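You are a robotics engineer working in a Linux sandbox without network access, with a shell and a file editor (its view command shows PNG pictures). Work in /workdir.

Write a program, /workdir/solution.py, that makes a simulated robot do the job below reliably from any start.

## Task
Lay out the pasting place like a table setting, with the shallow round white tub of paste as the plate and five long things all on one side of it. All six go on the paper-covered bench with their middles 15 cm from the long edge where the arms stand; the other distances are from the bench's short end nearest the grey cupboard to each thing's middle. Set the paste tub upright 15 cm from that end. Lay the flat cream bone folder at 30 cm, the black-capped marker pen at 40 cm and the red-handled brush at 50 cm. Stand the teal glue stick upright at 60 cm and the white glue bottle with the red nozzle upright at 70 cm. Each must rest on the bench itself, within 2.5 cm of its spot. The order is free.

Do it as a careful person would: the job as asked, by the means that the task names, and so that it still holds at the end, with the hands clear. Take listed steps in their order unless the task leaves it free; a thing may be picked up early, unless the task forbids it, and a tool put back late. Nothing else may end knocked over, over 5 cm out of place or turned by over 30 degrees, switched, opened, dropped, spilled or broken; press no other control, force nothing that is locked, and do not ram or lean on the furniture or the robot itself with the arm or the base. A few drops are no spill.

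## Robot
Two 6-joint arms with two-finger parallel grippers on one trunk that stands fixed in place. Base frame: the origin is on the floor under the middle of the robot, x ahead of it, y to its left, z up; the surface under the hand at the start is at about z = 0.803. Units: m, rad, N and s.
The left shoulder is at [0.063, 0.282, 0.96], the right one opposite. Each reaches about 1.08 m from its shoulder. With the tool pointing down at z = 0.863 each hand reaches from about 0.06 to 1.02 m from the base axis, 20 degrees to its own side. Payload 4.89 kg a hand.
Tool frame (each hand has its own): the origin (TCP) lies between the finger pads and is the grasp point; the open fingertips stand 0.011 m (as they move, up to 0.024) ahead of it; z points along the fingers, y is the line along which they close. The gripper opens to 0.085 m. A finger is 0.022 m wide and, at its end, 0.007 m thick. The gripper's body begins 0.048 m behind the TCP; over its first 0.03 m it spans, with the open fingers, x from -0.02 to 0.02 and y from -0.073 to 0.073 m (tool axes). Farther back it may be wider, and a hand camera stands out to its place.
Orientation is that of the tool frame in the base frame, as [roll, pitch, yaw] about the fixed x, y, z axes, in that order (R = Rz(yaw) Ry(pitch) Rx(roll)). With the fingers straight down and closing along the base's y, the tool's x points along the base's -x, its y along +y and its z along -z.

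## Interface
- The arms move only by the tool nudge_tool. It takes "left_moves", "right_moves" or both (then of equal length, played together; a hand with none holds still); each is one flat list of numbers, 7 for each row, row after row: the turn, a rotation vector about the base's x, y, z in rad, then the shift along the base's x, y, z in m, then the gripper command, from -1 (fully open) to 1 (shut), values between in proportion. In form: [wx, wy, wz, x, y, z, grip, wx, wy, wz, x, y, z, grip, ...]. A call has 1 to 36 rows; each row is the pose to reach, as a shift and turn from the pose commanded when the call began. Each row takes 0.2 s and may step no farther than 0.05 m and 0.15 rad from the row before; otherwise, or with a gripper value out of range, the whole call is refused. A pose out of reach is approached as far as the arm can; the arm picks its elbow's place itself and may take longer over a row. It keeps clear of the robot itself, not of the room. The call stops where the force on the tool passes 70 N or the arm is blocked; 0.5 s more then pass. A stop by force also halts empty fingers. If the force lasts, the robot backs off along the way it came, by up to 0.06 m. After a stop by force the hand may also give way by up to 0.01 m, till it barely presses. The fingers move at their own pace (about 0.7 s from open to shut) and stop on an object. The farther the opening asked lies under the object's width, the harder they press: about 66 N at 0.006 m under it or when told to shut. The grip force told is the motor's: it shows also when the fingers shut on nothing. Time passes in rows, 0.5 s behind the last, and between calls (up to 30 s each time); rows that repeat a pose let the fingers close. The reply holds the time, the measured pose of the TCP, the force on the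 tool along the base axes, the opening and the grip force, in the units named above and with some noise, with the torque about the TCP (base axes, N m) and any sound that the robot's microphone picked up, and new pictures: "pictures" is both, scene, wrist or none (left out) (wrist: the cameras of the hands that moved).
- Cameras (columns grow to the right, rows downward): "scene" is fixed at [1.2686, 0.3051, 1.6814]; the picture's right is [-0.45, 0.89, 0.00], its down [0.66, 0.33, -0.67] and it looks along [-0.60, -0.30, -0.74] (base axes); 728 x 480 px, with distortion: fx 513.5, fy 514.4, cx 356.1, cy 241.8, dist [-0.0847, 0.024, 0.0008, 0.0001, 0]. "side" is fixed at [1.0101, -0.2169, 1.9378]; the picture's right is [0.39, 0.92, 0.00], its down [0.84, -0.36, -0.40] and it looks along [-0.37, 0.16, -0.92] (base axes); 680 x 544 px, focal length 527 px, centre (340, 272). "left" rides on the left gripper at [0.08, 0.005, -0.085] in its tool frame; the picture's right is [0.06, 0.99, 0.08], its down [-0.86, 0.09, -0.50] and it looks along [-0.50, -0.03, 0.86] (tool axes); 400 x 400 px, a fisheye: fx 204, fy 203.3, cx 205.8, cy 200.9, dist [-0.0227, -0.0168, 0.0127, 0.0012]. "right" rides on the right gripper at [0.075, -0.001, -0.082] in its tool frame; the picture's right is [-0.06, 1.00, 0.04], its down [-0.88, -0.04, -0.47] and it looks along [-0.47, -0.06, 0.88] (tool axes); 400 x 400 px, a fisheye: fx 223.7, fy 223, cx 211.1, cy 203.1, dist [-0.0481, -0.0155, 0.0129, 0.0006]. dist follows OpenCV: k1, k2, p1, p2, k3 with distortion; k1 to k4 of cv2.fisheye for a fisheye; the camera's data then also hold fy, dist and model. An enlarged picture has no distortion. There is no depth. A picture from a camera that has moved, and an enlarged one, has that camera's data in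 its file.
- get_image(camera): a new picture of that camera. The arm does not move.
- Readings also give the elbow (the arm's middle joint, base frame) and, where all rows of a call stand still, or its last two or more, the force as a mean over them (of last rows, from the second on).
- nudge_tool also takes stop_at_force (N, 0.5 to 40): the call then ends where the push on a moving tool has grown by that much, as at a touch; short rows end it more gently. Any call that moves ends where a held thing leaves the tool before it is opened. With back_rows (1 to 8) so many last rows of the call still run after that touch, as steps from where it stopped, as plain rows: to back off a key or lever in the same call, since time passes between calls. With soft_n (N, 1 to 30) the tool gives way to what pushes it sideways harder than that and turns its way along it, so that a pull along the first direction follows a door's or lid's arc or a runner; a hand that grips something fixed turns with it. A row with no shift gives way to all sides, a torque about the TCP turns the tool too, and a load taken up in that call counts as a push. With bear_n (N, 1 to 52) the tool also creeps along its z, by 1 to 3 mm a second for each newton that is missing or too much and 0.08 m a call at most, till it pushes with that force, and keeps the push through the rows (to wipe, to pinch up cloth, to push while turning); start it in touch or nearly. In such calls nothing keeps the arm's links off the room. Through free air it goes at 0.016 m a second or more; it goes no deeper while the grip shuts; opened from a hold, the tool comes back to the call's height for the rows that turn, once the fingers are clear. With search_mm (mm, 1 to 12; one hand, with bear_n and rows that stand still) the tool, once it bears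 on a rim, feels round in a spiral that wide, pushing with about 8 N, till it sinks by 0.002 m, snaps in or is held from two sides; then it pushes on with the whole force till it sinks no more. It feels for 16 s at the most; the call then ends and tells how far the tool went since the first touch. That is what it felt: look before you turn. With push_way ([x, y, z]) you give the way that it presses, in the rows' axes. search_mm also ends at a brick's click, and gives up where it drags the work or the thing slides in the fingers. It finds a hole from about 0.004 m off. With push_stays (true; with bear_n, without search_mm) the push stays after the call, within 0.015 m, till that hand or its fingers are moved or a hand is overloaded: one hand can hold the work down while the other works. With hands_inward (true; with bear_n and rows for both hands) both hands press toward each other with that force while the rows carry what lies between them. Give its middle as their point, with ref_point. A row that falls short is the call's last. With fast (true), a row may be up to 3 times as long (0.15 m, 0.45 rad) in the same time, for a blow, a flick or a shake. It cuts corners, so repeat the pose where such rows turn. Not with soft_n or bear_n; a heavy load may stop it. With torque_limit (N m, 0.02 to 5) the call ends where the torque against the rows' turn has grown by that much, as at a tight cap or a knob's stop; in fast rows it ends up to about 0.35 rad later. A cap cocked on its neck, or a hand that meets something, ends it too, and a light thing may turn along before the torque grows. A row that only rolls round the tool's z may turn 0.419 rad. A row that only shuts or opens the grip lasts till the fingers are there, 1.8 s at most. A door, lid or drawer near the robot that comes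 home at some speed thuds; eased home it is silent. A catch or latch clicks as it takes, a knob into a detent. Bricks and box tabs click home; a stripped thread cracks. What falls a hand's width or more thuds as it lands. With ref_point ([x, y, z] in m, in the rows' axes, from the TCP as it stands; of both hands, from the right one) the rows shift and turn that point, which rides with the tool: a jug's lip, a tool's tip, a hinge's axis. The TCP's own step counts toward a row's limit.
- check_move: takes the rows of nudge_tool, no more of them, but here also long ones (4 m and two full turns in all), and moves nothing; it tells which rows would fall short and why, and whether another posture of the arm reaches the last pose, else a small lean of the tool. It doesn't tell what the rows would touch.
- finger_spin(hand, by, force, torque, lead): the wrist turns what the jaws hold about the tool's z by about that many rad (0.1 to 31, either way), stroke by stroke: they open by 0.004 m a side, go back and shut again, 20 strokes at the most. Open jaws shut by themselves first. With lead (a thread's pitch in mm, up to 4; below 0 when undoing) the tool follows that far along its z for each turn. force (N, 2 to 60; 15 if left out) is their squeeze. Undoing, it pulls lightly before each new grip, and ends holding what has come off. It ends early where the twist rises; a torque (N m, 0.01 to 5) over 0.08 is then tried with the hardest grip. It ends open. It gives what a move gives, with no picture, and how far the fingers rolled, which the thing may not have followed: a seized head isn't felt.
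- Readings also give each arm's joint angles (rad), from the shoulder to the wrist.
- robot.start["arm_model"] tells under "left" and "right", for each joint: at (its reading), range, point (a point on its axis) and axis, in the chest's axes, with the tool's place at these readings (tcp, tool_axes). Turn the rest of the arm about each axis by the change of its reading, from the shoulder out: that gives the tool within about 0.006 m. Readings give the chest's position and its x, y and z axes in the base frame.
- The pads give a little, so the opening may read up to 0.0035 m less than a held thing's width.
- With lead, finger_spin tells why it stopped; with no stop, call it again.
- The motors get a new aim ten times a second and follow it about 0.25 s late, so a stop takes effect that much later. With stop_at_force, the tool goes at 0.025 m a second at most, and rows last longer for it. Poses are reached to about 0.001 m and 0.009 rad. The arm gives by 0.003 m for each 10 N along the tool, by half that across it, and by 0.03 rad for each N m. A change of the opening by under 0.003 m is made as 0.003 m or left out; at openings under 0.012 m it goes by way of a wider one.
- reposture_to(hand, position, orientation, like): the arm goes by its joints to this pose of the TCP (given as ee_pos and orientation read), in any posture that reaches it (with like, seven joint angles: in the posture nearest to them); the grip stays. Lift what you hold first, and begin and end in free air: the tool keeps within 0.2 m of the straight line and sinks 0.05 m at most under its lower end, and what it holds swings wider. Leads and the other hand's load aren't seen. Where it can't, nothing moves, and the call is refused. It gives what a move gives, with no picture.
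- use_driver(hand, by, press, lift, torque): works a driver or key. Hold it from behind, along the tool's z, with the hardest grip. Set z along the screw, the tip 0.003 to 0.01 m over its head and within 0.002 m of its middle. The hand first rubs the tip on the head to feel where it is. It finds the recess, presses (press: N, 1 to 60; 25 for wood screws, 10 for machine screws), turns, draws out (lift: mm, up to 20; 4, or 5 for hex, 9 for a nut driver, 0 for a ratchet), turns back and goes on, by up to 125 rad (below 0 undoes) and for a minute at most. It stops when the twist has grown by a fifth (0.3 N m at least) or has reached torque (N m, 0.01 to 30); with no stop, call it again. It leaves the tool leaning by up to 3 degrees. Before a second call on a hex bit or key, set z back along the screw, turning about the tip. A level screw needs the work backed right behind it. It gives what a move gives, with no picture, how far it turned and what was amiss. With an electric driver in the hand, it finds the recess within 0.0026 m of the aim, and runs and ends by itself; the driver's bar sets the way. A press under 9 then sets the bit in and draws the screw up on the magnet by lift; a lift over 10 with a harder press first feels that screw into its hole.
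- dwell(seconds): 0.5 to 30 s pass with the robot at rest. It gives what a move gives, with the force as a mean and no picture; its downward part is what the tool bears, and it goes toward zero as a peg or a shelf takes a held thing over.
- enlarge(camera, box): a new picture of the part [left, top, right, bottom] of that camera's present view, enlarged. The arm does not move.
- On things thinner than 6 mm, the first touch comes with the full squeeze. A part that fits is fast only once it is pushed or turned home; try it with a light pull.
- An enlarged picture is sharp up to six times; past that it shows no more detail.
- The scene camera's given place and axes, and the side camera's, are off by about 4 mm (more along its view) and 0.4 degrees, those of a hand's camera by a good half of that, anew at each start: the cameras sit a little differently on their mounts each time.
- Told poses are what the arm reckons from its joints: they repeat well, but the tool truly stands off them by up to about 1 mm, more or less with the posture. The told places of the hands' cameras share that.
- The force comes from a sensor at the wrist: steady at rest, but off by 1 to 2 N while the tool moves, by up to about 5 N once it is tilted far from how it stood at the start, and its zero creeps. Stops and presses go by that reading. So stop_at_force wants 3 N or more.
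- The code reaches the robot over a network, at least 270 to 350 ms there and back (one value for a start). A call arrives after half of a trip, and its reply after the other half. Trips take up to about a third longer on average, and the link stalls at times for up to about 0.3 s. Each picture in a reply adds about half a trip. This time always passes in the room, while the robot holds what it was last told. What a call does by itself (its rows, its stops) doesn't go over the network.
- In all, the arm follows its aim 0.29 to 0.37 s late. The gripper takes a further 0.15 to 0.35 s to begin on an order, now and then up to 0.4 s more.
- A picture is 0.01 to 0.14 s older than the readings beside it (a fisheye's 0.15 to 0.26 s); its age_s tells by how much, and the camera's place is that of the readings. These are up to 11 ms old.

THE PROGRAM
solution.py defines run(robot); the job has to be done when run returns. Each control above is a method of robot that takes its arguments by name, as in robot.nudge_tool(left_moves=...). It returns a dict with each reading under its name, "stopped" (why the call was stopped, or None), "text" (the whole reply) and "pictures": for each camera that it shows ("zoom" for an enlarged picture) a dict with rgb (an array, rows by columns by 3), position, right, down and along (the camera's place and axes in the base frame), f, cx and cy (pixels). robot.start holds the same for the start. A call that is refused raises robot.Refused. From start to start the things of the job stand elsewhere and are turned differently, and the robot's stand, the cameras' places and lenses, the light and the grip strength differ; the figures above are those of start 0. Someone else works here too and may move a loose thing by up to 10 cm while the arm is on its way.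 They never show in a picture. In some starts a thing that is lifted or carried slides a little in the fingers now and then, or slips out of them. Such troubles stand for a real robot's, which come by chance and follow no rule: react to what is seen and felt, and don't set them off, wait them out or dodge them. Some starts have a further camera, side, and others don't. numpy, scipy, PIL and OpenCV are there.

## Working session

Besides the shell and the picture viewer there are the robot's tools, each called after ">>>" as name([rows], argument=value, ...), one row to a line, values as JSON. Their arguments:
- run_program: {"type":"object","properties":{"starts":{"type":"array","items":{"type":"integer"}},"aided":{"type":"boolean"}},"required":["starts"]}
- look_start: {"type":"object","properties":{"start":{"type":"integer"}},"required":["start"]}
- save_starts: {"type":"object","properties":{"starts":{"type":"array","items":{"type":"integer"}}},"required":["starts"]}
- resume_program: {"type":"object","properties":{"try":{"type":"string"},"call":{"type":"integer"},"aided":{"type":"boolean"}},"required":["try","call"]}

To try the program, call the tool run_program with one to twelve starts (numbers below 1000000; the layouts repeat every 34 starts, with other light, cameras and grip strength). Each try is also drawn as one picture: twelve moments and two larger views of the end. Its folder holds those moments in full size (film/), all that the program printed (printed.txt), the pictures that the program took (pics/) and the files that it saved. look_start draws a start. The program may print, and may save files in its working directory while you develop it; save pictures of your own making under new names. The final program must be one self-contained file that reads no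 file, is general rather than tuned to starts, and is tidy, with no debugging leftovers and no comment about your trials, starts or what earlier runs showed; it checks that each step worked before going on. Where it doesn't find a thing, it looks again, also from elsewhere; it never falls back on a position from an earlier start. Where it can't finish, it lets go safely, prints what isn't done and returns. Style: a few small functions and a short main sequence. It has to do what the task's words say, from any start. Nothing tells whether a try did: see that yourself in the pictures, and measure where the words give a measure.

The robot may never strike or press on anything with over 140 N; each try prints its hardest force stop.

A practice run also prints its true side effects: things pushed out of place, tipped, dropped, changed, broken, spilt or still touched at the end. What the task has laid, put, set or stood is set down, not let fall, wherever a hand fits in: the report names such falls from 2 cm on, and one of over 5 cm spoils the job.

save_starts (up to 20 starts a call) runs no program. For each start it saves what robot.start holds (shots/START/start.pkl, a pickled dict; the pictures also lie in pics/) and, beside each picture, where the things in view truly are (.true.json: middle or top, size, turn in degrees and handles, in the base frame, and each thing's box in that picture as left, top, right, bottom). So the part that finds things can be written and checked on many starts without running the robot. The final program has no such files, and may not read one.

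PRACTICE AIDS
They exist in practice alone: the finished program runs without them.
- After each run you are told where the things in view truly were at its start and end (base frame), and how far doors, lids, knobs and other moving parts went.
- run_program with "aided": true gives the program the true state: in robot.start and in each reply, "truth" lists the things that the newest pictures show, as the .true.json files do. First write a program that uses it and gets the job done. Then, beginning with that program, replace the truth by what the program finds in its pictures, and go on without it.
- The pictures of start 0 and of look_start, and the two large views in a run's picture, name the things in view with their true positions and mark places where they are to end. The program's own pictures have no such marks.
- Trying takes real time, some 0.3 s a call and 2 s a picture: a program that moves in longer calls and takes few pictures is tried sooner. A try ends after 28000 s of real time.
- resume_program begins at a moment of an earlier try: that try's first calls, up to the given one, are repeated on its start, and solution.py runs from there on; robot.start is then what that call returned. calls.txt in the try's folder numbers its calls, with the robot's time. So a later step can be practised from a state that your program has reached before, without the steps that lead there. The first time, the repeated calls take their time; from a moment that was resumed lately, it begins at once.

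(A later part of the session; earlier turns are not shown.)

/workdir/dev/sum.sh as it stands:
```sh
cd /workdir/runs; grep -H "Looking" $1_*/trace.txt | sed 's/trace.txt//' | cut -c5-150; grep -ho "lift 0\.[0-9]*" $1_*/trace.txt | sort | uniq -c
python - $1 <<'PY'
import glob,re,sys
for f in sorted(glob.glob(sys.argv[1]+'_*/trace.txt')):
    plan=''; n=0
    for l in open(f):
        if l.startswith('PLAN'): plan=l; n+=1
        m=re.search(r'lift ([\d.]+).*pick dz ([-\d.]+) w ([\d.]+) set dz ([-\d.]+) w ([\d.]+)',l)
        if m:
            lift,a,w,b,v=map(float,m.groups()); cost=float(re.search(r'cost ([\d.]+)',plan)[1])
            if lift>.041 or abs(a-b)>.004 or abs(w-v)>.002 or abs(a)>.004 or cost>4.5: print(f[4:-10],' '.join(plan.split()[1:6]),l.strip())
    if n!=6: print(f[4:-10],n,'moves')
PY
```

>>> run_program(starts=[3414,3415,3416,3418,3419,3420,3421,3422,3423,3425,3429,3404])

```text
start 3414: the program ran to its end; ended at 557 s after 266 calls; force stops 0; side effects: none; picture: runs/015_start3414/film.png
truly, at the start (base frame, m): paste tub middle [0.657, 0.288, 0.83], turned -151.0 degrees; bare bench strip top [0.482, -0.106, 0.81], turned 86.0 degrees; bone folder middle [0.884, 0.092, 0.813], turned -173.0 degrees; marker pen middle [0.844, -0.093, 0.819], turned 73.0 degrees; paste brush middle [0.796, 0.174, 0.818], turned -173.0 degrees; glue stick middle [0.777, 0.01, 0.858], turned -126.0 degrees; glue bottle middle [0.543, -0.181, 0.897], turned -12.0 degrees; tape roll middle [0.743, -0.266, 0.882], turned to 0.0 degrees (shut 0.0, open 360.0); tape strip end middle [0.824, -0.275, 0.892], turned -6.0 degrees; tape dispenser middle [0.775, -0.27, 0.857], turned -6.0 degrees; tape strip middle [0.854, -0.278, 0.893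], turned -6.0 degrees; blank wall middle [0.701, -0.38, 0.811], turned to 0.0 degrees (shut 0.0, open 90.0)
truly, at the end (base frame, m): paste tub middle [0.544, 0.361, 0.83], turned -156.0 degrees; bare bench strip top [0.482, -0.106, 0.81], turned 86.0 degrees; bone folder middle [0.532, 0.211, 0.813], turned 176.0 degrees; marker pen middle [0.522, 0.11, 0.819], turned -4.0 degrees; paste brush middle [0.514, 0.011, 0.818], turned 175.0 degrees; glue stick middle [0.508, -0.089, 0.858], turned -116.0 degrees; glue bottle middle [0.499, -0.187, 0.897], turned -1.0 degrees; grey cord middle [0.52, -0.757, 0.812]
truly, parts that move: tape roll turns from 0 (shut) to 360 (open) degrees: 0 at the start, 0 to 0 on the way, 0 at the end; blank wall turns from 0 (shut) to 90 (open) degrees: 0 at the start, 0 to 0 on the way, 0 at the end; blank wall turns from 0 (shut) to 90 (open) degrees: 0 at the start, 0 to 0 on the way, 0 at the end; blank wall turns from 0 (shut) to 90 (open) degrees: 0 at the start, 0 to 0 on the way, 0 at the end; blank wall turns from 0 (shut) to 90 (open) degrees: 0 at the start, 0 to 0 on the way, 0 at the end; blank wall turns from 0 (shut) to 90 (open) degrees: 0 at the start, 0 to 0 on the way, 0 at the end
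real 809 s ['All six things are in place.']

start 3415: the program ran to its end; ended at 449 s after 209 calls; force stops 0; side effects: none; picture: runs/015_start3415/film.png
truly, at the start (base frame, m): paste tub middle [0.599, 0.136, 0.815], turned -106.0 degrees; bare bench strip top [0.56, -0.128, 0.795], turned 88.0 degrees; bone folder middle [0.818, -0.016, 0.798], turned 172.0 degrees; marker pen middle [0.939, -0.069, 0.804], turned 82.0 degrees; paste brush middle [0.838, 0.163, 0.804], turned -166.0 degrees; glue stick middle [0.73, 0.023, 0.844], turned -69.0 degrees; glue bottle middle [0.668, -0.225, 0.883], turned -72.0 degrees; tape roll middle [0.829, -0.275, 0.867], turned to 0.0 degrees (shut 0.0, open 360.0); blank wall middle [0.737, -0.411, 0.796], turned to 0.0 degrees (shut 0.0, open 90.0); tape dispenser middle [0.861, -0.277, 0.842], turned -4.0 degrees; tape strip end middle [0.91, -0.28, 0.878], turned -4.0 degrees
truly, at the end (base frame, m): paste tub middle [0.6, 0.341, 0.815], turned -93.0 degrees; bare bench strip top [0.56, -0.128, 0.795], turned 88.0 degrees; bone folder middle [0.594, 0.189, 0.798], turned 179.0 degrees; marker pen middle [0.59, 0.089, 0.804], turned -1.0 degrees; paste brush middle [0.588, -0.01, 0.804], turned 179.0 degrees; glue stick middle [0.586, -0.11, 0.844], turned -70.0 degrees; glue bottle middle [0.584, -0.21, 0.883], turned -74.0 degrees
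truly, parts that move: tape roll turns from 0 (shut) to 360 (open) degrees: 0 at the start, 0 to 0 on the way, 0 at the end; blank wall turns from 0 (shut) to 90 (open) degrees: 0 at the start, 0 to 0 on the way, 0 at the end; blank wall turns from 0 (shut) to 90 (open) degrees: 0 at the start, 0 to 0 on the way, 0 at the end; blank wall turns from 0 (shut) to 90 (open) degrees: 0 at the start, 0 to 0 on the way, 0 at the end; blank wall turns from 0 (shut) to 90 (open) degrees: 0 at the start, 0 to 0 on the way, 0 at the end; blank wall turns from 0 (shut) to 90 (open) degrees: 0 at the start, 0 to 0 on the way, 0 at the end
real 666 s ['All six things are in place.']

start 3416: the program ran to its end; ended at 415 s after 204 calls; force stops 0; side effects: none; picture: runs/015_start3416/film.png
truly, at the start (base frame, m): paste tub middle [0.657, 0.336, 0.825], turned -101.0 degrees; bare bench strip top [0.508, -0.084, 0.805], turned 87.0 degrees; bone folder middle [0.858, 0.06, 0.808], turned 166.0 degrees; marker pen middle [0.664, 0.048, 0.814], turned 75.0 degrees; paste brush middle [0.771, 0.216, 0.813], turned -169.0 degrees; glue stick middle [0.758, -0.017, 0.853], turned 167.0 degrees; glue bottle middle [0.454, -0.254, 0.892], turned 84.0 degrees; tape roll middle [0.773, -0.238, 0.877], turned to 0.0 degrees (shut 0.0, open 360.0); tape dispenser middle [0.804, -0.24, 0.852], turned -5.0 degrees; tape strip end middle [0.853, -0.245, 0.888], turned -5.0 degrees; blank wall middle [0.656, -0.395, 0.806], turned to 0.0 degrees (shut 0.0, open 90.0); tape strip middle [0.883, -0.248, 0.888], turned -5.0 degrees; greyboard blank middle [0.675, -0.459, 0.806], turned 106.0 degrees; blank wall middle [0.611, -0.477, 0.806], turned to 0.0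 degrees (shut 0.0, open 90.0); blank wall middle [0.738, -0.44, 0.806], turned to 0.0 degrees (shut 0.0, open 90.0)
truly, at the end (base frame, m): paste tub middle [0.557, 0.385, 0.825], turned -106.0 degrees; bare bench strip top [0.508, -0.084, 0.805], turned 87.0 degrees; bone folder middle [0.551, 0.234, 0.808], turned 177.0 degrees; marker pen middle [0.543, 0.133, 0.814], turned -4.0 degrees; paste brush middle [0.537, 0.034, 0.813], turned 178.0 degrees; glue stick middle [0.534, -0.066, 0.853], turned 164.0 degrees; glue bottle middle [0.527, -0.166, 0.892], turned 96.0 degrees
truly, parts that move: tape roll turns from 0 (shut) to 360 (open) degrees: 0 at the start, 0 to 0 on the way, 0 at the end; blank wall turns from 0 (shut) to 90 (open) degrees: 0 at the start, 0 to 0 on the way, 0 at the end; blank wall turns from 0 (shut) to 90 (open) degrees: 0 at the start, 0 to 0 on the way, 0 at the end; blank wall turns from 0 (shut) to 90 (open) degrees: 0 at the start, 0 to 0 on the way, 0 at the end; blank wall turns from 0 (shut) to 90 (open) degrees: 0 at the start, 0 to 0 on the way, 0 at the end; blank wall turns from 0 (shut) to 90 (open) degrees: 0 at the start, 0 to 0 on the way, 0 at the end
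real 591 s ['All six things are in place.']

start 3418: the program ran to its end; ended at 520 s after 248 calls; force stops 0; side effects: none; picture: runs/015_start3418/film.png
truly, at the start (base frame, m): paste tub middle [0.684, 0.348, 0.823], turned 12.0 degrees; bare bench strip top [0.496, -0.127, 0.803], turned 86.0 degrees; bone folder middle [0.746, 0.07, 0.806], turned 160.0 degrees; marker pen middle [0.629, 0.001, 0.812], turned 68.0 degrees; paste brush middle [0.795, 0.216, 0.811], turned -174.0 degrees; glue stick middle [0.949, -0.32, 0.852], turned -151.0 degrees; glue bottle middle [0.588, -0.398, 0.891], turned 130.0 degrees; tape roll middle [0.759, -0.285, 0.875], turned to 0.0 degrees (shut 0.0, open 360.0); tape strip end middle [0.84, -0.293, 0.886], turned -6.0 degrees; tape dispenser middle [0.791, -0.288, 0.85], turned -6.0 degrees; tape strip middle [0.869, -0.296, 0.886], turned -6.0 degrees; blank wall middle [0.687, -0.403, 0.804], turned to 0.0 degrees (shut 0.0, open 90.0); greyboard blank middle [0.714, -0.463, 0.804], turned 114.0 degrees; blank wall middle [0.775, -0.436, 0.804], turned to 0.0 degrees (shut 0.0, open 90.0); blank wall middle [0.654, -0.491, 0.804], turned to 0.0 degrees (shut 0.0, open 90.0); blank wall middle [0.741, -0.524, 0.804], turned to 0.0 degrees (shut 0.0, open 90.0)
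truly, at the end (base frame, m): paste tub middle [0.556, 0.342, 0.823], turned 8.0 degrees; bare bench strip top [0.496, -0.127, 0.803], turned 86.0 degrees; bone folder middle [0.544, 0.192, 0.806], turned 176.0 degrees; marker pen middle [0.535, 0.09, 0.812], turned -4.0 degrees; paste brush middle [0.528, -0.008, 0.811], turned 176.0 degrees; glue stick middle [0.524, -0.108, 0.852], turned -129.0 degrees; glue bottle middle [0.517, -0.209, 0.891], turned 142.0 degrees
truly, parts that move: tape roll turns from 0 (shut) to 360 (open) degrees: 0 at the start, 0 to 0 on the way, 0 at the end; blank wall turns from 0 (shut) to 90 (open) degrees: 0 at the start, 0 to 0 on the way, 0 at the end; blank wall turns from 0 (shut) to 90 (open) degrees: 0 at the start, 0 to 0 on the way, 0 at the end; blank wall turns from 0 (shut) to 90 (open) degrees: 0 at the start, 0 to 0 on the way, 0 at the end; blank wall turns from 0 (shut) to 90 (open) degrees: 0 at the start, 0 to 0 on the way, 0 at the end; blank wall turns from 0 (shut) to 90 (open) degrees: 0 at the start, 0 to 0 on the way, 0 at the end; kitchen scale tare button slides from 0 (shut) to 2 (open) mm: -0 at the start, -0 to -0 on the way, -0 at the end
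real 748 s ['All six things are in place.']

start 3419: the program ran to its end; ended at 616 s after 269 calls; force stops 0; side effects: none; picture: runs/015_start3419/film.png
truly, at the start (base frame, m): paste tub middle [0.839, 0.363, 0.814], turned -93.0 degrees; bare bench strip top [0.541, -0.086, 0.794], turned 93.0 degrees; bone folder middle [0.898, 0.152, 0.797], turned 174.0 degrees; marker pen middle [0.819, -0.047, 0.803], turned 100.0 degrees; paste brush middle [0.749, 0.228, 0.802], turned -177.0 degrees; glue stick middle [0.997, -0.225, 0.842], turned 20.0 degrees; glue bottle middle [0.678, -0.345, 0.881], turned 55.0 degrees; tape roll middle [0.82, -0.212, 0.866], turned to 0.0 degrees (shut 0.0, open 360.0); tape dispenser middle [0.852, -0.212, 0.841], turned 1.0 degrees; tape strip end middle [0.901, -0.211, 0.877], turned 1.0 degrees; blank wall middle [0.768, -0.408, 0.795], turned to 0.0 degrees (shut 0.0, open 90.0); tape strip middle [0.931, -0.211, 0.877], turned 1.0 degrees; blank wall middle [0.861, -0.403, 0.795], turned to 0.0 degrees (shut 0.0, open 90.0); greyboard blank middle [0.818, -0.452, 0.795], turned 139.0 degrees; blank wall middle [0.774, -0.502, 0.795], turned to 0.0 degrees (shut 0.0, open 90.0)
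truly, at the end (base frame, m): paste tub middle [0.545, 0.386, 0.814], turned -90.0 degrees; bare bench strip top [0.541, -0.086, 0.794], turned 93.0 degrees; bone folder middle [0.551, 0.236, 0.797], turned -177.0 degrees; marker pen middle [0.553, 0.136, 0.803], turned -177.0 degrees; paste brush middle [0.557, 0.036, 0.802], turned -178.0 degrees; glue stick middle [0.566, -0.065, 0.842], turned 28.0 degrees; glue bottle middle [0.568, -0.165, 0.881], turned 57.0 degrees
truly, parts that move: tape roll turns from 0 (shut) to 360 (open) degrees: 0 at the start, 0 to 0 on the way, 0 at the end; blank wall turns from 0 (shut) to 90 (open) degrees: 0 at the start, 0 to 0 on the way, 0 at the end; blank wall turns from 0 (shut) to 90 (open) degrees: 0 at the start, 0 to 0 on the way, 0 at the end; blank wall turns from 0 (shut) to 90 (open) degrees: 0 at the start, 0 to 0 on the way, 0 at the end; blank wall turns from 0 (shut) to 90 (open) degrees: 0 at the start, 0 to 0 on the way, 0 at the end; blank wall turns from 0 (shut) to 90 (open) degrees: 0 at the start, 0 to 0 on the way, 0 at the end
real 892 s ['All six things are in place.']

start 3420: the program ran to its end; ended at 349 s after 167 calls; force stops 0; side effects: none; picture: runs/015_start3420/film.png
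truly, at the start (base frame, m): paste tub middle [0.686, 0.321, 0.816], turned -85.0 degrees; bare bench strip top [0.579, -0.075, 0.796], turned 93.0 degrees; bone folder middle [0.998, 0.048, 0.799], turned -164.0 degrees; marker pen middle [0.863, -0.049, 0.805], turned 98.0 degrees; paste brush middle [0.796, 0.158, 0.804], turned -175.0 degrees; glue stick middle [0.617, -0.189, 0.844], turned -74.0 degrees; glue bottle middle [0.546, -0.268, 0.883], turned 10.0 degrees; tape roll middle [0.858, -0.201, 0.868], turned to 0.0 degrees (shut 0.0, open 360.0); blank wall middle [0.773, -0.408, 0.797], turned to 0.0 degrees (shut 0.0, open 90.0); tape dispenser middle [0.89, -0.201, 0.843], turned 1.0 degrees; tape strip end middle [0.939, -0.2, 0.879], turned 1.0 degrees; blank wall middle [0.746, -0.498, 0.797], turned to 0.0 degrees (shut 0.0, open 90.0); greyboard blank middle [0.804, -0.467, 0.797], turned 28.0 degrees; masking tape roll middle [0.886, 0.433, 0.841], turned -161.0 degrees; tape strip middle [0.969, -0.2, 0.879], turned 1.0 degrees; blank wall middle [0.863, -0.436, 0.797], turned to 0.0 degrees (shut 0.0, open 90.0)
truly, at the end (base frame, m): paste tub middle [0.581, 0.397, 0.816], turned -85.0 degrees; bare bench strip top [0.579, -0.075, 0.796], turned 93.0 degrees; bone folder middle [0.583, 0.245, 0.799], turned -176.0 degrees; marker pen middle [0.589, 0.146, 0.805], turned -177.0 degrees; paste brush middle [0.594, 0.046, 0.804], turned -177.0 degrees; glue stick middle [0.601, -0.056, 0.844], turned -72.0 degrees; glue bottle middle [0.605, -0.153, 0.883], turned 13.0 degrees
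truly, parts that move: tape roll turns from 0 (shut) to 360 (open) degrees: 0 at the start, 0 to 0 on the way, 0 at the end; blank wall turns from 0 (shut) to 90 (open) degrees: 0 at the start, 0 to 0 on the way, 0 at the end; blank wall turns from 0 (shut) to 90 (open) degrees: 0 at the start, 0 to 0 on the way, 0 at the end; blank wall turns from 0 (shut) to 90 (open) degrees: 0 at the start, 0 to 0 on the way, 0 at the end; blank wall turns from 0 (shut) to 90 (open) degrees: 0 at the start, 0 to 0 on the way, 0 at the end; blank wall turns from 0 (shut) to 90 (open) degrees: 0 at the start, 0 to 0 on the way, 0 at the end
real 529 s ['All six things are in place.']

start 3421: the program ran to its end; ended at 542 s after 248 calls; force stops 0; side effects: none; picture: runs/015_start3421/film.png
truly, at the start (base frame, m): paste tub middle [0.769, 0.356, 0.822], turned 32.0 degrees; bare bench strip top [0.482, -0.101, 0.802], turned 86.0 degrees; bone folder middle [0.962, 0.015, 0.805], turned -175.0 degrees; marker pen middle [0.821, -0.104, 0.811], turned 101.0 degrees; paste brush middle [0.888, 0.101, 0.81], turned -173.0 degrees; glue stick middle [0.873, -0.127, 0.85], turned 90.0 degrees; glue bottle middle [0.489, -0.207, 0.889], turned 172.0 degrees; tape roll middle [0.744, -0.258, 0.874], turned to 0.0 degrees (shut 0.0, open 360.0); tape strip end middle [0.825, -0.267, 0.884], turned -6.0 degrees; tape dispenser middle [0.776, -0.262, 0.849], turned -6.0 degrees; tape strip middle [0.855, -0.27, 0.885], turned -6.0 degrees; blank wall middle [0.645, -0.367, 0.803], turned to 0.0 degrees (shut 0.0, open 90.0); masking tape roll middle [0.943, 0.383, 0.847], turned 98.0 degrees; blank wall middle [0.738, -0.376, 0.803], turned to 0.0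 degrees (shut 0.0, open 90.0); greyboard blank middle [0.687, -0.418, 0.803], turned 39.0 degrees; masking tape roll middle [0.942, 0.381, 0.817], turned 68.0 degrees
truly, at the end (base frame, m): paste tub middle [0.54, 0.366, 0.822], turned 26.0 degrees; bare bench strip top [0.482, -0.101, 0.802], turned 86.0 degrees; bone folder middle [0.528, 0.216, 0.805], turned 176.0 degrees; marker pen middle [0.521, 0.115, 0.811], turned -4.0 degrees; paste brush middle [0.514, 0.017, 0.81], turned 176.0 degrees; glue stick middle [0.508, -0.083, 0.85], turned 101.0 degrees; glue bottle middle [0.5, -0.184, 0.889], turned -177.0 degrees; grey cord middle [0.525, -0.751, 0.804]
truly, parts that move: tape roll turns from 0 (shut) to 360 (open) degrees: 0 at the start, 0 to 0 on the way, 0 at the end; blank wall turns from 0 (shut) to 90 (open) degrees: 0 at the start, 0 to 0 on the way, 0 at the end; blank wall turns from 0 (shut) to 90 (open) degrees: 0 at the start, 0 to 0 on the way, 0 at the end; blank wall turns from 0 (shut) to 90 (open) degrees: 0 at the start, 0 to 0 on the way, 0 at the end; blank wall turns from 0 (shut) to 90 (open) degrees: 0 at the start, 0 to 0 on the way, 0 at the end; kitchen scale tare button slides from 0 (shut) to 2 (open) mm: -0 at the start, -0 to -0 on the way, -0 at the end; blank wall turns from 0 (shut) to 90 (open) degrees: 0 at the start, 0 to 0 on the way, 0 at the end
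real 789 s ['All six things are in place.']

start 3422: the program ran to its end; ended at 350 s after 169 calls; force stops 0; side effects: none; picture: runs/015_start3422/film.png
truly, at the start (base frame, m): paste tub middle [0.695, 0.545, 0.83], turned -163.0 degrees; bare bench strip top [0.549, -0.019, 0.809], turned 96.0 degrees; bone folder middle [0.671, 0.122, 0.812], turned -156.0 degrees; marker pen middle [0.842, 0.014, 0.818], turned 100.0 degrees; paste brush middle [0.757, 0.201, 0.818], turned 174.0 degrees; glue stick middle [0.787, -0.024, 0.858], turned 84.0 degrees; glue bottle middle [0.686, -0.374, 0.897], turned -167.0 degrees; tape roll middle [0.834, -0.131, 0.881], turned to 0.0 degrees (shut 0.0, open 360.0); blank wall middle [0.725, -0.257, 0.81], turned to 0.0 degrees (shut 0.0, open 90.0); greyboard blank middle [0.778, -0.297, 0.81], turned 143.0 degrees; tape dispenser middle [0.866, -0.129, 0.856], turned 4.0 degrees; blank wall middle [0.818, -0.245, 0.81], turned to 0.0 degrees (shut 0.0, open 90.0); blank wall middle [0.738, -0.35, 0.81], turned to 0.0 degrees (shut 0.0, open 90.0); tape strip end middle [0.915, -0.126, 0.892], turned 4.0 degrees; tape strip middle [0.945, -0.124, 0.892], turned 4.0 degrees; blank wall middle [0.83, -0.338, 0.81], turned to 0.0 degrees (shut 0.0, open 90.0)
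truly, at the end (base frame, m): paste tub middle [0.528, 0.452, 0.83], turned -159.0 degrees; bare bench strip top [0.549, -0.019, 0.809], turned 96.0 degrees; bone folder middle [0.544, 0.303, 0.812], turned -175.0 degrees; marker pen middle [0.548, 0.204, 0.818], turned -174.0 degrees; paste brush middle [0.56, 0.103, 0.818], turned -174.0 degrees; glue stick middle [0.569, 0.005, 0.858], turned 75.0 degrees; glue bottle middle [0.582, -0.095, 0.897], turned -147.0 degrees
truly, parts that move: tape roll turns from 0 (shut) to 360 (open) degrees: 0 at the start, 0 to 0 on the way, 0 at the end; blank wall turns from 0 (shut) to 90 (open) degrees: 0 at the start, 0 to 0 on the way, 0 at the end; blank wall turns from 0 (shut) to 90 (open) degrees: 0 at the start, 0 to 0 on the way, 0 at the end; blank wall turns from 0 (shut) to 90 (open) degrees: 0 at the start, 0 to 0 on the way, 0 at the end; blank wall turns from 0 (shut) to 90 (open) degrees: 0 at the start, 0 to 0 on the way, 0 at the end
real 526 s ['All six things are in place.']

start 3423: the program ran to its end; ended at 365 s after 171 calls; force stops 0; side effects: none; picture: runs/015_start3423/film.png
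truly, at the start (base frame, m): paste tub middle [0.743, 0.537, 0.814], turned -39.0 degrees; bare bench strip top [0.569, -0.035, 0.794], turned 93.0 degrees; bone folder middle [0.965, 0.141, 0.797], turned 167.0 degrees; marker pen middle [0.895, -0.009, 0.803], turned 97.0 degrees; paste brush middle [0.782, 0.2, 0.802], turned -176.0 degrees; glue stick middle [0.806, 0.006, 0.843], turned -91.0 degrees; glue bottle middle [0.671, -0.231, 0.882], turned 124.0 degrees; tape roll middle [0.85, -0.158, 0.866], turned to 0.0 degrees (shut 0.0, open 360.0); tape dispenser middle [0.882, -0.157, 0.841], turned 1.0 degrees; tape strip end middle [0.931, -0.156, 0.877], turned 1.0 degrees; blank wall middle [0.829, -0.328, 0.795], turned to 0.0 degrees (shut 0.0, open 90.0); tape strip middle [0.961, -0.155, 0.877], turned 1.0 degrees
truly, at the end (base frame, m): paste tub middle [0.566, 0.435, 0.814], turned -40.0 degrees; bare bench strip top [0.569, -0.035, 0.794], turned 93.0 degrees; bone folder middle [0.575, 0.285, 0.797], turned -176.0 degrees; marker pen middle [0.576, 0.187, 0.803], turned -177.0 degrees; paste brush middle [0.587, 0.085, 0.802], turned -177.0 degrees; glue stick middle [0.594, -0.014, 0.843], turned -103.0 degrees; glue bottle middle [0.599, -0.114, 0.882], turned 127.0 degrees
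truly, parts that move: tape roll turns from 0 (shut) to 360 (open) degrees: 0 at the start, 0 to 0 on the way, 0 at the end; blank wall turns from 0 (shut) to 90 (open) degrees: 0 at the start, 0 to 0 on the way, 0 at the end; blank wall turns from 0 (shut) to 90 (open) degrees: 0 at the start, 0 to 0 on the way, 0 at the end; blank wall turns from 0 (shut) to 90 (open) degrees: 0 at the start, 0 to 0 on the way, 0 at the end; blank wall turns from 0 (shut) to 90 (open) degrees: 0 at the start, 0 to 0 on the way, 0 at the end; blank wall turns from 0 (shut) to 90 (open) degrees: 0 at the start, 0 to 0 on the way, 0 at the end
real 555 s ['All six things are in place.']

start 3425: the program ran to its end; ended at 395 s after 188 calls; force stops 0; side effects: none; picture: runs/015_start3425/film.png
truly, at the start (base frame, m): paste tub middle [0.737, 0.31, 0.821], turned -110.0 degrees; bare bench strip top [0.487, -0.127, 0.801], turned 92.0 degrees; bone folder middle [0.78, 0.111, 0.804], turned 176.0 degrees; marker pen middle [0.629, -0.037, 0.81], turned 96.0 degrees; paste brush middle [0.698, 0.18, 0.809], turned 164.0 degrees; glue stick middle [0.779, -0.149, 0.849], turned 14.0 degrees; glue bottle middle [0.456, -0.223, 0.888], turned 113.0 degrees; masking tape roll middle [0.853, 0.407, 0.846], turned 150.0 degrees; masking tape roll middle [0.854, 0.405, 0.816], turned 120.0 degrees; tape roll middle [0.764, -0.259, 0.873], turned to 0.0 degrees (shut 0.0, open 360.0); tape dispenser middle [0.796, -0.259, 0.848], turned 0.0 degrees; tape strip end middle [0.845, -0.259, 0.883], turned 0.0 degrees; blank wall middle [0.638, -0.383, 0.802], turned to 0.0 degrees (shut 0.0, open 90.0); tape strip middle [0.875, -0.259, 0.884], turned 0.0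 degrees; blank wall middle [0.731, -0.374, 0.802], turned to 0.0 degrees (shut 0.0, open 90.0); greyboard blank middle [0.689, -0.425, 0.802], turned 141.0 degrees
truly, at the end (base frame, m): paste tub middle [0.499, 0.342, 0.821], turned -113.0 degrees; bare bench strip top [0.487, -0.127, 0.801], turned 92.0 degrees; bone folder middle [0.505, 0.193, 0.804], turned -179.0 degrees; marker pen middle [0.512, 0.089, 0.809], turned 175.0 degrees; paste brush middle [0.509, -0.007, 0.809], turned -179.0 degrees; glue stick middle [0.512, -0.108, 0.849], turned 31.0 degrees; glue bottle middle [0.515, -0.207, 0.888], turned 114.0 degrees
truly, parts that move: tape roll turns from 0 (shut) to 360 (open) degrees: 0 at the start, 0 to 0 on the way, 0 at the end; blank wall turns from 0 (shut) to 90 (open) degrees: 0 at the start, 0 to 0 on the way, 0 at the end; blank wall turns from 0 (shut) to 90 (open) degrees: 0 at the start, 0 to 0 on the way, 0 at the end; blank wall turns from 0 (shut) to 90 (open) degrees: 0 at the start, 0 to 0 on the way, 0 at the end; blank wall turns from 0 (shut) to 90 (open) degrees: 0 at the start, 0 to 0 on the way, 0 at the end; blank wall turns from 0 (shut) to 90 (open) degrees: 0 at the start, 0 to 0 on the way, 0 at the end
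real 589 s ['All six things are in place.']

start 3429: the program ran to its end; ended at 339 s after 167 calls; force stops 0; side effects: none; picture: runs/015_start3429/film.png
truly, at the start (base frame, m): paste tub middle [0.46, 0.44, 0.822], turned -106.0 degrees; bare bench strip top [0.491, -0.071, 0.802], turned 93.0 degrees; bone folder middle [0.877, 0.119, 0.805], turned 178.0 degrees; marker pen middle [0.849, 0.0, 0.811], turned 109.0 degrees; paste brush middle [0.732, 0.238, 0.81], turned -163.0 degrees; glue stick middle [0.55, -0.237, 0.851], turned -137.0 degrees; glue bottle middle [0.49, -0.532, 0.89], turned -125.0 degrees; tape roll middle [0.772, -0.194, 0.874], turned to 0.0 degrees (shut 0.0, open 360.0); tape dispenser middle [0.804, -0.193, 0.849], turned 1.0 degrees; tape strip end middle [0.853, -0.192, 0.885], turned 1.0 degrees; tape strip middle [0.883, -0.191, 0.885], turned 1.0 degrees; blank wall middle [0.751, -0.379, 0.803], turned to 0.0 degrees (shut 0.0, open 90.0); masking tape roll middle [0.827, 0.47, 0.847], turned 119.0 degrees; masking tape roll middle [0.827, 0.468, 0.817], turned 89.0 degrees; blank wall middle [0.71, -0.463, 0.803], turned to 0.0 degrees (shut 0.0, open 90.0); greyboard blank middle [0.772, -0.442, 0.803], turned 109.0 degrees
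truly, at the end (base frame, m): paste tub middle [0.49, 0.402, 0.822], turned -102.0 degrees; bare bench strip top [0.491, -0.071, 0.802], turned 93.0 degrees; bone folder middle [0.498, 0.25, 0.805], turned -176.0 degrees; marker pen middle [0.503, 0.152, 0.811], turned -177.0 degrees; paste brush middle [0.507, 0.051, 0.81], turned -177.0 degrees; glue stick middle [0.514, -0.048, 0.851], turned -134.0 degrees; glue bottle middle [0.521, -0.147, 0.89], turned -121.0 degrees
truly, parts that move: tape roll turns from 0 (shut) to 360 (open) degrees: 0 at the start, 0 to 0 on the way, 0 at the end; blank wall turns from 0 (shut) to 90 (open) degrees: 0 at the start, 0 to 0 on the way, 0 at the end; blank wall turns from 0 (shut) to 90 (open) degrees: 0 at the start, 0 to 0 on the way, 0 at the end; kitchen scale tare button slides from 0 (shut) to 2 (open) mm: -0 at the start, -0 to -0 on the way, -0 at the end; blank wall turns from 0 (shut) to 90 (open) degrees: 0 at the start, 0 to 0 on the way, 0 at the end; blank wall turns from 0 (shut) to 90 (open) degrees: 0 at the start, 0 to 0 on the way, 0 at the end; blank wall turns from 0 (shut) to 90 (open) degrees: 0 at the start, 0 to 0 on the way, 0 at the end
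real 526 s ['All six things are in place.']

start 3404: the program ran to its end; ended at 511 s after 245 calls; force stops 0; side effects: none; picture: runs/015_start3404/film.png
truly, at the start (base frame, m): paste tub middle [0.784, 0.336, 0.82], turned 72.0 degrees; bare bench strip top [0.56, -0.168, 0.8], turned 84.0 degrees; bone folder middle [0.665, 0.0, 0.803], turned 174.0 degrees; marker pen middle [0.636, -0.11, 0.809], turned 68.0 degrees; paste brush middle [0.844, 0.086, 0.808], turned 163.0 degrees; glue stick middle [0.88, -0.241, 0.848], turned -143.0 degrees; glue bottle middle [0.636, -0.484, 0.887], turned 53.0 degrees; tape roll middle [0.817, -0.335, 0.872], turned to 0.0 degrees (shut 0.0, open 360.0); tape dispenser middle [0.849, -0.34, 0.847], turned -8.0 degrees; tape strip end middle [0.897, -0.347, 0.882], turned -8.0 degrees; blank wall middle [0.764, -0.495, 0.801], turned to 0.0 degrees (shut 0.0, open 90.0); tape strip middle [0.927, -0.351, 0.883], turned -8.0 degrees
truly, at the end (base frame, m): paste tub middle [0.632, 0.298, 0.82], turned 61.0 degrees; bare bench strip top [0.56, -0.168, 0.8], turned 84.0 degrees; bone folder middle [0.618, 0.147, 0.803], turned 174.0 degrees; marker pen middle [0.607, 0.047, 0.809], turned -6.0 degrees; paste brush middle [0.594, -0.052, 0.808], turned 174.0 degrees; glue stick middle [0.588, -0.152, 0.848], turned -145.0 degrees; glue bottle middle [0.576, -0.251, 0.887], turned 62.0 degrees
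truly, parts that move: tape roll turns from 0 (shut) to 360 (open) degrees: 0 at the start, 0 to 0 on the way, 0 at the end; blank wall turns from 0 (shut) to 90 (open) degrees: 0 at the start, 0 to 0 on the way, 0 at the end; blank wall turns from 0 (shut) to 90 (open) degrees: 0 at the start, 0 to 0 on the way, 0 at the end; blank wall turns from 0 (shut) to 90 (open) degrees: 0 at the start, 0 to 0 on the way, 0 at the end; blank wall turns from 0 (shut) to 90 (open) degrees: 0 at the start, 0 to 0 on the way, 0 at the end; blank wall turns from 0 (shut) to 90 (open) degrees: 0 at the start, 0 to 0 on the way, 0 at the end
real 745 s ['All six things are in place.']
```

```bash
cd /workdir; ls; ls src dev; cat src/build.sh; sh dev/sum.sh 015
```

```text
__pycache__
dev
out
pics
runs
shots
solution.py
src
start0
dev:
common.py
lib.py
sum.sh
t_all.py
t_cal.py
t_clut.py
t_col.py
t_col2.py
t_cover.py
t_find.py
t_ly.py
t_mask.py
t_one.py
t_plan.py
t_show.py
t_top.py
t_tub.py
t_var.py
t_wood.py
v1.py

src:
a_head.py
b_arm.py
build.sh
c_find.bak
c_find.py
c_site.py
c_truth.py
c_view.bak
c_view.py
d_plan.bak
d_plan.py
e_act.py
z_noside.py
z_topple.py
z_trace.py
cd /workdir/src; cat a_head.py b_arm.py c_view.py c_find.py c_site.py d_plan.py e_act.py "$@" > ../solution.py; python -m py_compile ../solution.py && wc -l ../solution.py
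start3404/:  lift 0.015 legs 1 cpu 0.0 Looking again: the fingers did not take the bone folder.
start3404/:Looking again: the paste brush slipped out of the fingers.
start3414/:Looking again: the bone folder slipped out of the fingers.
start3414/:Looking again: the paste brush slipped out of the fingers.
start3415/:Looking again: the bone folder slipped out of the fingers.
start3416/:  lift 0.015 legs 1 cpu 0.0 Looking again: the fingers did not take the paste tub.
start3418/:Looking again: the bone folder slipped out of the fingers.
start3418/:Looking again: the glue stick slipped out of the fingers.
start3419/:Looking again: the bone folder has moved.
start3419/:Looking again: the glue stick slipped out of the fingers.
start3421/:  lift 0.015 legs 1 cpu 0.1 Looking again: the fingers did not take the paste brush.
start3421/:Looking again: the paste brush slipped out of the fingers.
start3425/:Looking again: the marker pen slipped out of the fingers.
     76 lift 0.015
      5 lift 0.035
      1 lift 0.070
      1 lift 0.102
start3404 glue stick right cost 1.03 lift 0.015 legs 2 cpu 0.3 pick dz -0.0002 w 0.0245 set dz 0.0144 w 0.0245
start3404 8 moves
start3414 bone folder left cost 1.29 lift 0.015 legs 2 cpu 0.1 pick dz -0.0008 w 0.0219 set dz 0.0044 w 0.0219
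start3414 8 moves
start3415 7 moves
start3416 7 moves
start3418 8 moves
start3419 glue stick right cost 7.78 lift 0.102 legs 3 cpu 4.0 pick dz -0.0019 w 0.0243 set dz -0.0057 w 0.0243
start3419 8 moves
start3421 8 moves
```

```bash
cd /workdir/src; sh build.sh; sed -n 1,330p ../solution.py
```

```text
895 ../solution.py
"""Lays out the pasting place: tub, bone folder, pen, brush, glue stick and glue bottle in a row.

The hands survey the bench; then each thing is looked at from close, gripped, carried low,
set down by touch and measured again. A tool pose is [x, y, z, yaw, pitch, roll], the angles
counted from fingers straight down and closing along y. Units are m, rad and N.
"""
import heapq
import itertools
from collections import namedtuple

import cv2
import numpy as np
from scipy.optimize import least_squares
from scipy.spatial import cKDTree
from scipy.spatial.distance import cdist
from scipy.spatial.transform import Rotation

FROM_EDGE = 0.15
FROM_END = {"paste tub": 0.15, "bone folder": 0.30, "marker pen": 0.40,
            "paste brush": 0.50, "glue stick": 0.60, "glue bottle": 0.70}
TOLERANCE = 0.012            # a thing farther than this from its spot is laid again
ROUGH_BENCH_Z = 0.803        # only the first guess of the height measurement
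OPEN = 0.085
TOUCH = 4.0
MOST_ROUNDS = 16
MOST_STEPS = 24

# outline: (place along the long axis, half width); height: as it lies.
Shape = namedtuple("Shape", "outline height")
SHAPES = {
    "paste tub": Shape([(-0.055 * np.cos(a), 0.055 * np.sin(a)) for a in np.linspace(0, np.pi, 13)], 0.04),
    "bone folder": Shape([(-0.07, 0.01), (0.05, 0.011), (0.07, 0.004)], 0.006),
    "marker pen": Shape([(-0.0675, 0.009), (0.0675, 0.01)], 0.018),
    "paste brush": Shape([(-0.11, 0.009), (-0.08, 0.015), (-0.03, 0.01), (0.017, 0.025), (0.11, 0.026)], 0.017),
    "glue stick": Shape([(-0.0485, 0.0125), (0.0485, 0.0125)], 0.025),
    "glue bottle": Shape([(-0.0875, 0.033), (0.02, 0.033), (0.045, 0.014), (0.058, 0.014),
                          (0.061, 0.008), (0.0875, 0.003)], 0.054),
}

# point: where the pads meet the thing, from the bench under its middle; bite: how far the
# fingertips go past that point; roll: the slant of the gripped wall.
Grip = namedtuple("Grip", "point width bite roll", defaults=[0.0])
LYING_GRIPS = {
    "paste tub": [Grip((0, s * 0.0535, 0.036), 0.005, 0.007, -s * 0.15) for s in (1, -1)],
    "bone folder": [Grip((x, 0, 0.003), 0.021, 0.003) for x in (0, -0.02, 0.02, -0.04, 0.04)],
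    "marker pen": [Grip((x, 0, 0.009), 0.017, 0.009) for x in (0, -0.02, 0.035, -0.04)],
    "paste brush": [Grip((-0.033, 0, 0.008), 0.022, 0.008), Grip((0.036, 0, 0.008), 0.051, 0.008),
                    Grip((-0.076, 0, 0.008), 0.03, 0.008)],
    "glue stick": [Grip((x, 0, 0.012), 0.024, 0.011) for x in (0.01, 0.025)],
    "glue bottle": [Grip((x, 0, 0.027), 0.065, 0.012) for x in (-0.005, -0.035)],
}
STANDING_GRIPS = {
    "glue stick": [Grip((0, 0, 0.07), 0.024, 0.016), Grip((0, 0, 0.084), 0.024, 0.011)],
    "glue bottle": [Grip((0, 0, 0.141), 0.028, 0.009)],
}

Thing = namedtuple("Thing", "name xy yaw standing")
Bench = namedtuple("Bench", "corner inward along z")
Plan = namedtuple("Plan", "cost arm thing goal grip opening pick place")


class Trouble(Exception):
    """A step did not go as planned."""


def wrap(angle):
    return (angle + np.pi) % (2 * np.pi) - np.pi


def turned(points, yaw):
    """The points turned about the vertical; coordinates after x and y stay as they are."""
    out = np.array(points, float)
    out[..., :2] = out[..., :2] @ [[np.cos(yaw), np.sin(yaw)], [-np.sin(yaw), np.cos(yaw)]]
    return out


def lattice(*ranges):
    return np.stack(np.meshgrid(*ranges, indexing="ij"), -1).reshape(-1, len(ranges))


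def edge_distance(bench, xy):
    """How far inside the bench's long edge and its end these places lie."""
    return np.minimum((xy - bench.corner) @ bench.inward, (xy - bench.corner) @ bench.along)


def is_round(thing):
    return thing.standing or thing.name == "paste tub"


def body(thing, bench_z):
    """Points that fill the thing."""
    outline, height = SHAPES[thing.name]
    places, halves = np.transpose(outline)
    s, a, b = lattice(np.linspace(places[0], places[-1], 31), np.linspace(-1, 1, 13), [0.4, 1]).T
    half = np.interp(s, places, halves)
    if thing.standing:
        points = np.c_[half * b * np.cos(a * np.pi), half * b * np.sin(a * np.pi), s - places[0]]
    else:
        points = np.c_[s, half * a, height * b]
    return turned(points, thing.yaw) + [*thing.xy, bench_z]


# ---------------------------------------------------------------- the arms

FINGERS_DOWN = Rotation.from_euler("y", np.pi)


def tool_axes(poses):
    return Rotation.from_euler("ZYX", poses[..., 3:]) * FINGERS_DOWN


def backed_off(pose, distance):
    """The pose drawn back along the fingers."""
    return pose - distance * np.r_[tool_axes(pose).apply([0, 0, 1]), 0, 0, 0]


def at_height(pose, z):
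    return np.r_[pose[:2], z, pose[3:]]


def is_near(a, b):
    return np.linalg.norm((a - b)[:3]) < 0.02 and np.abs(a - b)[3:].max() < 0.15


def steps(poses, step):
    """Poses at most one step apart on straight lines through the given ones, without the first."""
    out = []
    for a, b in zip(poses, poses[1:]):
        count = max(np.linalg.norm((b - a)[:3]) / step, np.abs(b - a)[3:].sum() / 0.14)
        out.extend(np.linspace(a, b, int(count) + 2)[1:])
    return np.array(out)


def tip_reach(opening):
    """How far the fingertips stand ahead of the TCP."""
    return np.sqrt(0.057 ** 2 - (opening / 2 - 0.005) ** 2) - 0.032


def hand_balls(opening):
    """Balls (x, y, z, radius) in the tool frame that cover the fingers, the gripper and its camera."""
    y, tip = opening / 2, tip_reach(opening)
    half = [(x, y + 0.0035, tip - 0.0035, 0.0035) for x in (-0.008, 0, 0.008)]
    half += [(x, y + 0.007, tip - back, 0.007) for x in (-0.004, 0.004) for back in (0.012, 0.022, 0.032)]
    half += [(0, y + 0.016, tip - 0.056, 0.018), (0, y / 2 + 0.034, tip - 0.076, 0.018),
             (0, 0.05, tip - 0.095, 0.018), (0, 0.018, -0.07, 0.022), (0, 0.02, -0.095, 0.025)]
    rest = [(0.08, 0, -0.098, 0.024), (-0.044, 0, -0.1, 0.025)] + [(0, 0, -z, 0.042) for z in (0.13, 0.165, 0.2)]
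    return np.vstack([half, np.multiply(half, [1, -1, 1, 1]), rest])


class Arm:
    """One arm: what it can reach, the room it takes, and its moves."""

    UPPER, FORE, OFFSET, WRIST, HAND = 0.425, 0.392, 0.134, 0.1, 0.242

    def __init__(self, robot, name):
        self.robot, self.name = robot, name
        self.base = np.add(robot.start["arm_model"][name]["point"][0], robot.start["chest position"])
        self.side = np.sign(self.base[1])
        self.misses = []     # holds that went wrong
        self.read(robot.start)

    def read(self, reply):
        turn = Rotation.from_euler("xyz", reply[self.name + "_orientation"]) * FINGERS_DOWN.inv()
        self.pose = self.unwound(np.r_[reply[self.name + "_ee_pos"], turn.as_euler("ZYX")])
        self.width = reply[self.name + "_grip_width"]

    def heading(self, points):
        """The direction of the arm's plane when the wrist is at these points."""
        x, y = (points[..., :2] - self.base[:2]).T
        return np.arctan2(y, x) + self.side * np.arcsin(np.minimum(self.OFFSET / np.hypot(x, y), 1))

    def unwound(self, pose):
        """The same pose with its yaw in the range of the last joint."""
        heading = self.heading(backed_off(pose, self.HAND))
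        return np.r_[pose[:3], heading + wrap(pose[3] - heading), pose[4:]]

    def joints(self, poses):
        """For each pose, the corners of the arm from wrist to shoulder, and whether it is in reach."""
        axes = tool_axes(poses).as_matrix()
        wrist = poses[:, :3] - self.HAND * axes[:, :, 2]
        heading = self.heading(wrist)
        across = np.c_[-np.sin(heading), np.cos(heading), 0 * heading]
        outward = np.cross(axes[:, :, 2], across)
        outward /= np.linalg.norm(outward, axis=1, keepdims=True)
        aside = self.side * self.OFFSET * across
        span = wrist - self.WRIST * outward + aside - self.base
        length = np.linalg.norm(span, axis=1, keepdims=True)
        cosine = np.clip((length ** 2 + self.UPPER ** 2 - self.FORE ** 2) / (2 * length * self.UPPER), -1, 1)
        elbow = self.base + self.UPPER / length * (cosine * span + np.sqrt(1 - cosine ** 2) * np.cross(span, across))
        corners = [wrist, self.base + span - aside, self.base + span, elbow, elbow - aside, self.base - aside]
        in_reach = (length[:, 0] < self.UPPER + self.FORE - 0.012) & (length[:, 0] > 0.2)
        in_reach &= ((axes[:, :, 0] * outward).sum(1) < 0.96) & (np.abs(poses[:, 3] - heading) < 2.85)
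        return corners, in_reach

    def balls(self, poses, opening):
        """Centres (pose, ball, xyz) and radii of balls that cover hand and arm."""
        hand = hand_balls(opening)
        centres = poses[:, None, :3] + np.einsum("nij,kj->nki", tool_axes(poses).as_matrix(), hand[:, :3])
        corners, _ = self.joints(poses)
        links = [np.linspace(a, b, n, axis=1) for a, b, n in zip(corners, corners[1:], (3, 3, 9, 3, 9))]
        return np.concatenate([centres, *links], 1), np.r_[hand[:, 3], [0.052] * 15, [0.07] * 12]

    def move(self, poses, opening, step=0.045, feel=False):
        """Goes through the poses. With feel it ends at a touch, and tells whether there was one."""
        rows = steps([self.pose, *poses], step)
        options = {"stop_at_force": TOUCH} if feel else {}
        for part in np.array_split(rows, len(rows) // 22 + 1):
            turns = (tool_axes(part) * tool_axes(self.pose).inv()).as_rotvec()
            grip = np.full(len(part), np.clip(1 - 2 * opening / OPEN, -1, 1))
            options[self.name + "_moves"] = np.c_[turns, part[:, :3] - self.pose[:3], grip].ravel().tolist()
            try:
                reply = self.robot.nudge_tool(**options)
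            except self.robot.Refused as refusal:
                raise Trouble(f"a move was refused ({refusal})") from refusal
            self.read(reply)
            if reply["stopped"] and feel:
                return True
            if reply["stopped"] or np.linalg.norm((self.pose - part[-1])[:3]) > 0.01:
                raise Trouble(f"the {self.name} hand did not arrive ({reply['stopped'] or 'out of reach'})")
        return False

    def set_fingers(self, opening):
        self.move([self.pose, self.pose], opening)

    def raised(self, pose, z):
        """The pose at that height or above, drawn toward the shoulder as far as reach demands."""
        tries = np.tile(at_height(pose, max(z, pose[2])), (30, 1))
        tries[:, :2] += np.linspace(0, 0.3, 30)[:, None] * (self.base[:2] - pose[:2])
        return tries[np.argmax(self.joints(tries)[1])]

    def travel(self, pose):
        """Takes the empty hand to the pose, over everything on the bench."""
        way = [self.raised(end, ROUGH_BENCH_Z + 0.26) for end in (self.pose, pose)]
        self.move([pose] if is_near(self.pose, pose) else [*way, pose], OPEN)

    def mirrored(self, pose):
        """A pose of the left hand, for this one."""
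        return np.multiply(pose, [1, self.side, 1, self.side, 1, self.side])

    def park(self):
        rest = self.mirrored([0.33, 0.55, 1.15, 0.5, 0, 0])
        if not is_near(self.pose, rest):
            self.travel(rest)


# ---------------------------------------------------------------- pictures

def ramp(value, zero, one):
    return np.clip((value - zero) / (one - zero), 0, 1)


def colour_layers(rgb):
    """What each pixel looks like next to the bench's paper, whatever the light and the camera."""
    rgb = cv2.GaussianBlur(rgb.astype(np.float32), (0, 0), 0.6) + 1
    grey = rgb.mean(2)
    r, g, b = np.moveaxis(rgb / np.median(rgb[grey > 0.65 * np.percentile(grey, 97)], axis=0), 2, 0)
    light = np.log((r + g + b) / 3)
    redness, yellowness = (r - g) / (r + g + 0.15), (g - b) / (g + b + 0.15)
    red = ramp(redness, 0.13, 0.33)
    blue = ramp(yellowness, -0.1, -0.16)
    teal = ramp(redness, -0.06, -0.18) * (1 - blue)
    dark = ramp(np.maximum(r, g), 0.68, 0.35) * (1 - red) * (1 - teal)
    vivid = np.max([red, blue, ramp(yellowness, 0.042, 0.08)], axis=0)
    # The bench's wood is faintly yellow, so faint yellow counts only next to plain yellow.
    plain = cv2.dilate(cv2.blur(yellowness - np.clip(2 * redness - 0.02, 0, 0.12), (5, 5)), np.ones((21, 21)))
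    yellow = ramp(yellowness - np.maximum(redness, 0), 0.026, 0.046) * (plain > 0.035)
    return {"light": light, "red": red, "teal": teal, "dark": dark,
            "pale": np.maximum(light - vivid, -0.9), "foreign": np.max([dark, red, blue, yellow], axis=0)}


class View:
    """An enlarged picture with its camera, and the pixels that the arms hide."""

    def __init__(self, camera, picture, arms, correction):
        self.camera = camera
        self.told = np.array([picture[key] for key in ("right", "down", "along")]), np.array(picture["position"])
        focal = picture["f"]
        self.lens = np.array([[focal, 0, picture["cx"] - 0.5], [0, focal, picture["cy"] - 0.5], [0, 0, 1]])
        self.correct(correction)
        self.layers = colour_layers(picture["rgb"])
        height, width = picture["rgb"].shape[:2]
        clear = np.pad(np.ones((height - 2, width - 2), np.uint8), 1)
        rays = self.rays(lattice(range(height), range(width))[:, ::-1]).reshape(height, width, 3)
        lengths = np.linalg.norm(rays, axis=2)
        directions = (rays / lengths[..., None]).astype(np.float32)
        for arm in arms:
            centres, radii = arm.balls(arm.pose[None], arm.width)
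            for centre, radius in zip(centres[0] - self.position, 1.1 * radii + 0.002):
                if np.linalg.norm(centre) > radius + 0.02:
                    clear[directions @ centre.astype(np.float32) > np.sqrt(centre @ centre - radius ** 2)] = 0
        fall = np.maximum(-rays[..., 2], 0)
        detail = focal * fall ** 1.5 / (self.position[2] - ROUGH_BENCH_Z)
        fade = ramp(cv2.distanceTransform(clear, cv2.DIST_L2, 3), 1, 25)
        self.weight = (fade * (detail / 1000) * (fall / lengths) ** 3).astype(np.float32)

    def correct(self, correction):
        """Turns and shifts the camera on its mount."""
        axes, position = self.told
        self.axes = Rotation.from_rotvec(correction[:3]).as_matrix() @ axes
        self.position = position + correction[3:] @ axes

    def rays(self, pixels):
        return np.c_[pixels, np.ones(len(pixels))] @ np.linalg.inv(self.lens).T @ self.axes

    def on_plane(self, pixels, z):
        rays = self.rays(pixels)
        return self.position[:2] + rays[:, :2] * (z - self.position[2]) / rays[:, 2:]

    def pixels(self, xy, z):
        points = (np.c_[xy, np.full(len(xy), z)] - self.position) @ (self.lens @ self.axes).T
        return points[:, :2] / points[:, 2:]

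    def from_above(self, image, grid, z):
        """The image laid on the level plane at z; rows run along x and columns along y."""
        plane = np.c_[[0, grid.cell, 0], [grid.cell, 0, 0], [*grid.origin, z] - self.position]
        matrix = self.lens @ self.axes @ plane
        rows, columns = np.ogrid[:grid.shape[0], :grid.shape[1]]
        ahead = matrix[2, 0] * columns + matrix[2, 1] * rows + matrix[2, 2] > 0
        flags = cv2.INTER_LINEAR | cv2.WARP_INVERSE_MAP
        return ahead * cv2.warpPerspective(image, matrix, grid.shape[::-1], flags=flags)


Grid = namedtuple("Grid", "origin cell shape")


def grid_round(centre, half, cell):
    half = np.broadcast_to(half, 2)
    return Grid(centre - half, cell, tuple(int(round(2 * h / cell)) + 1 for h in half))
```

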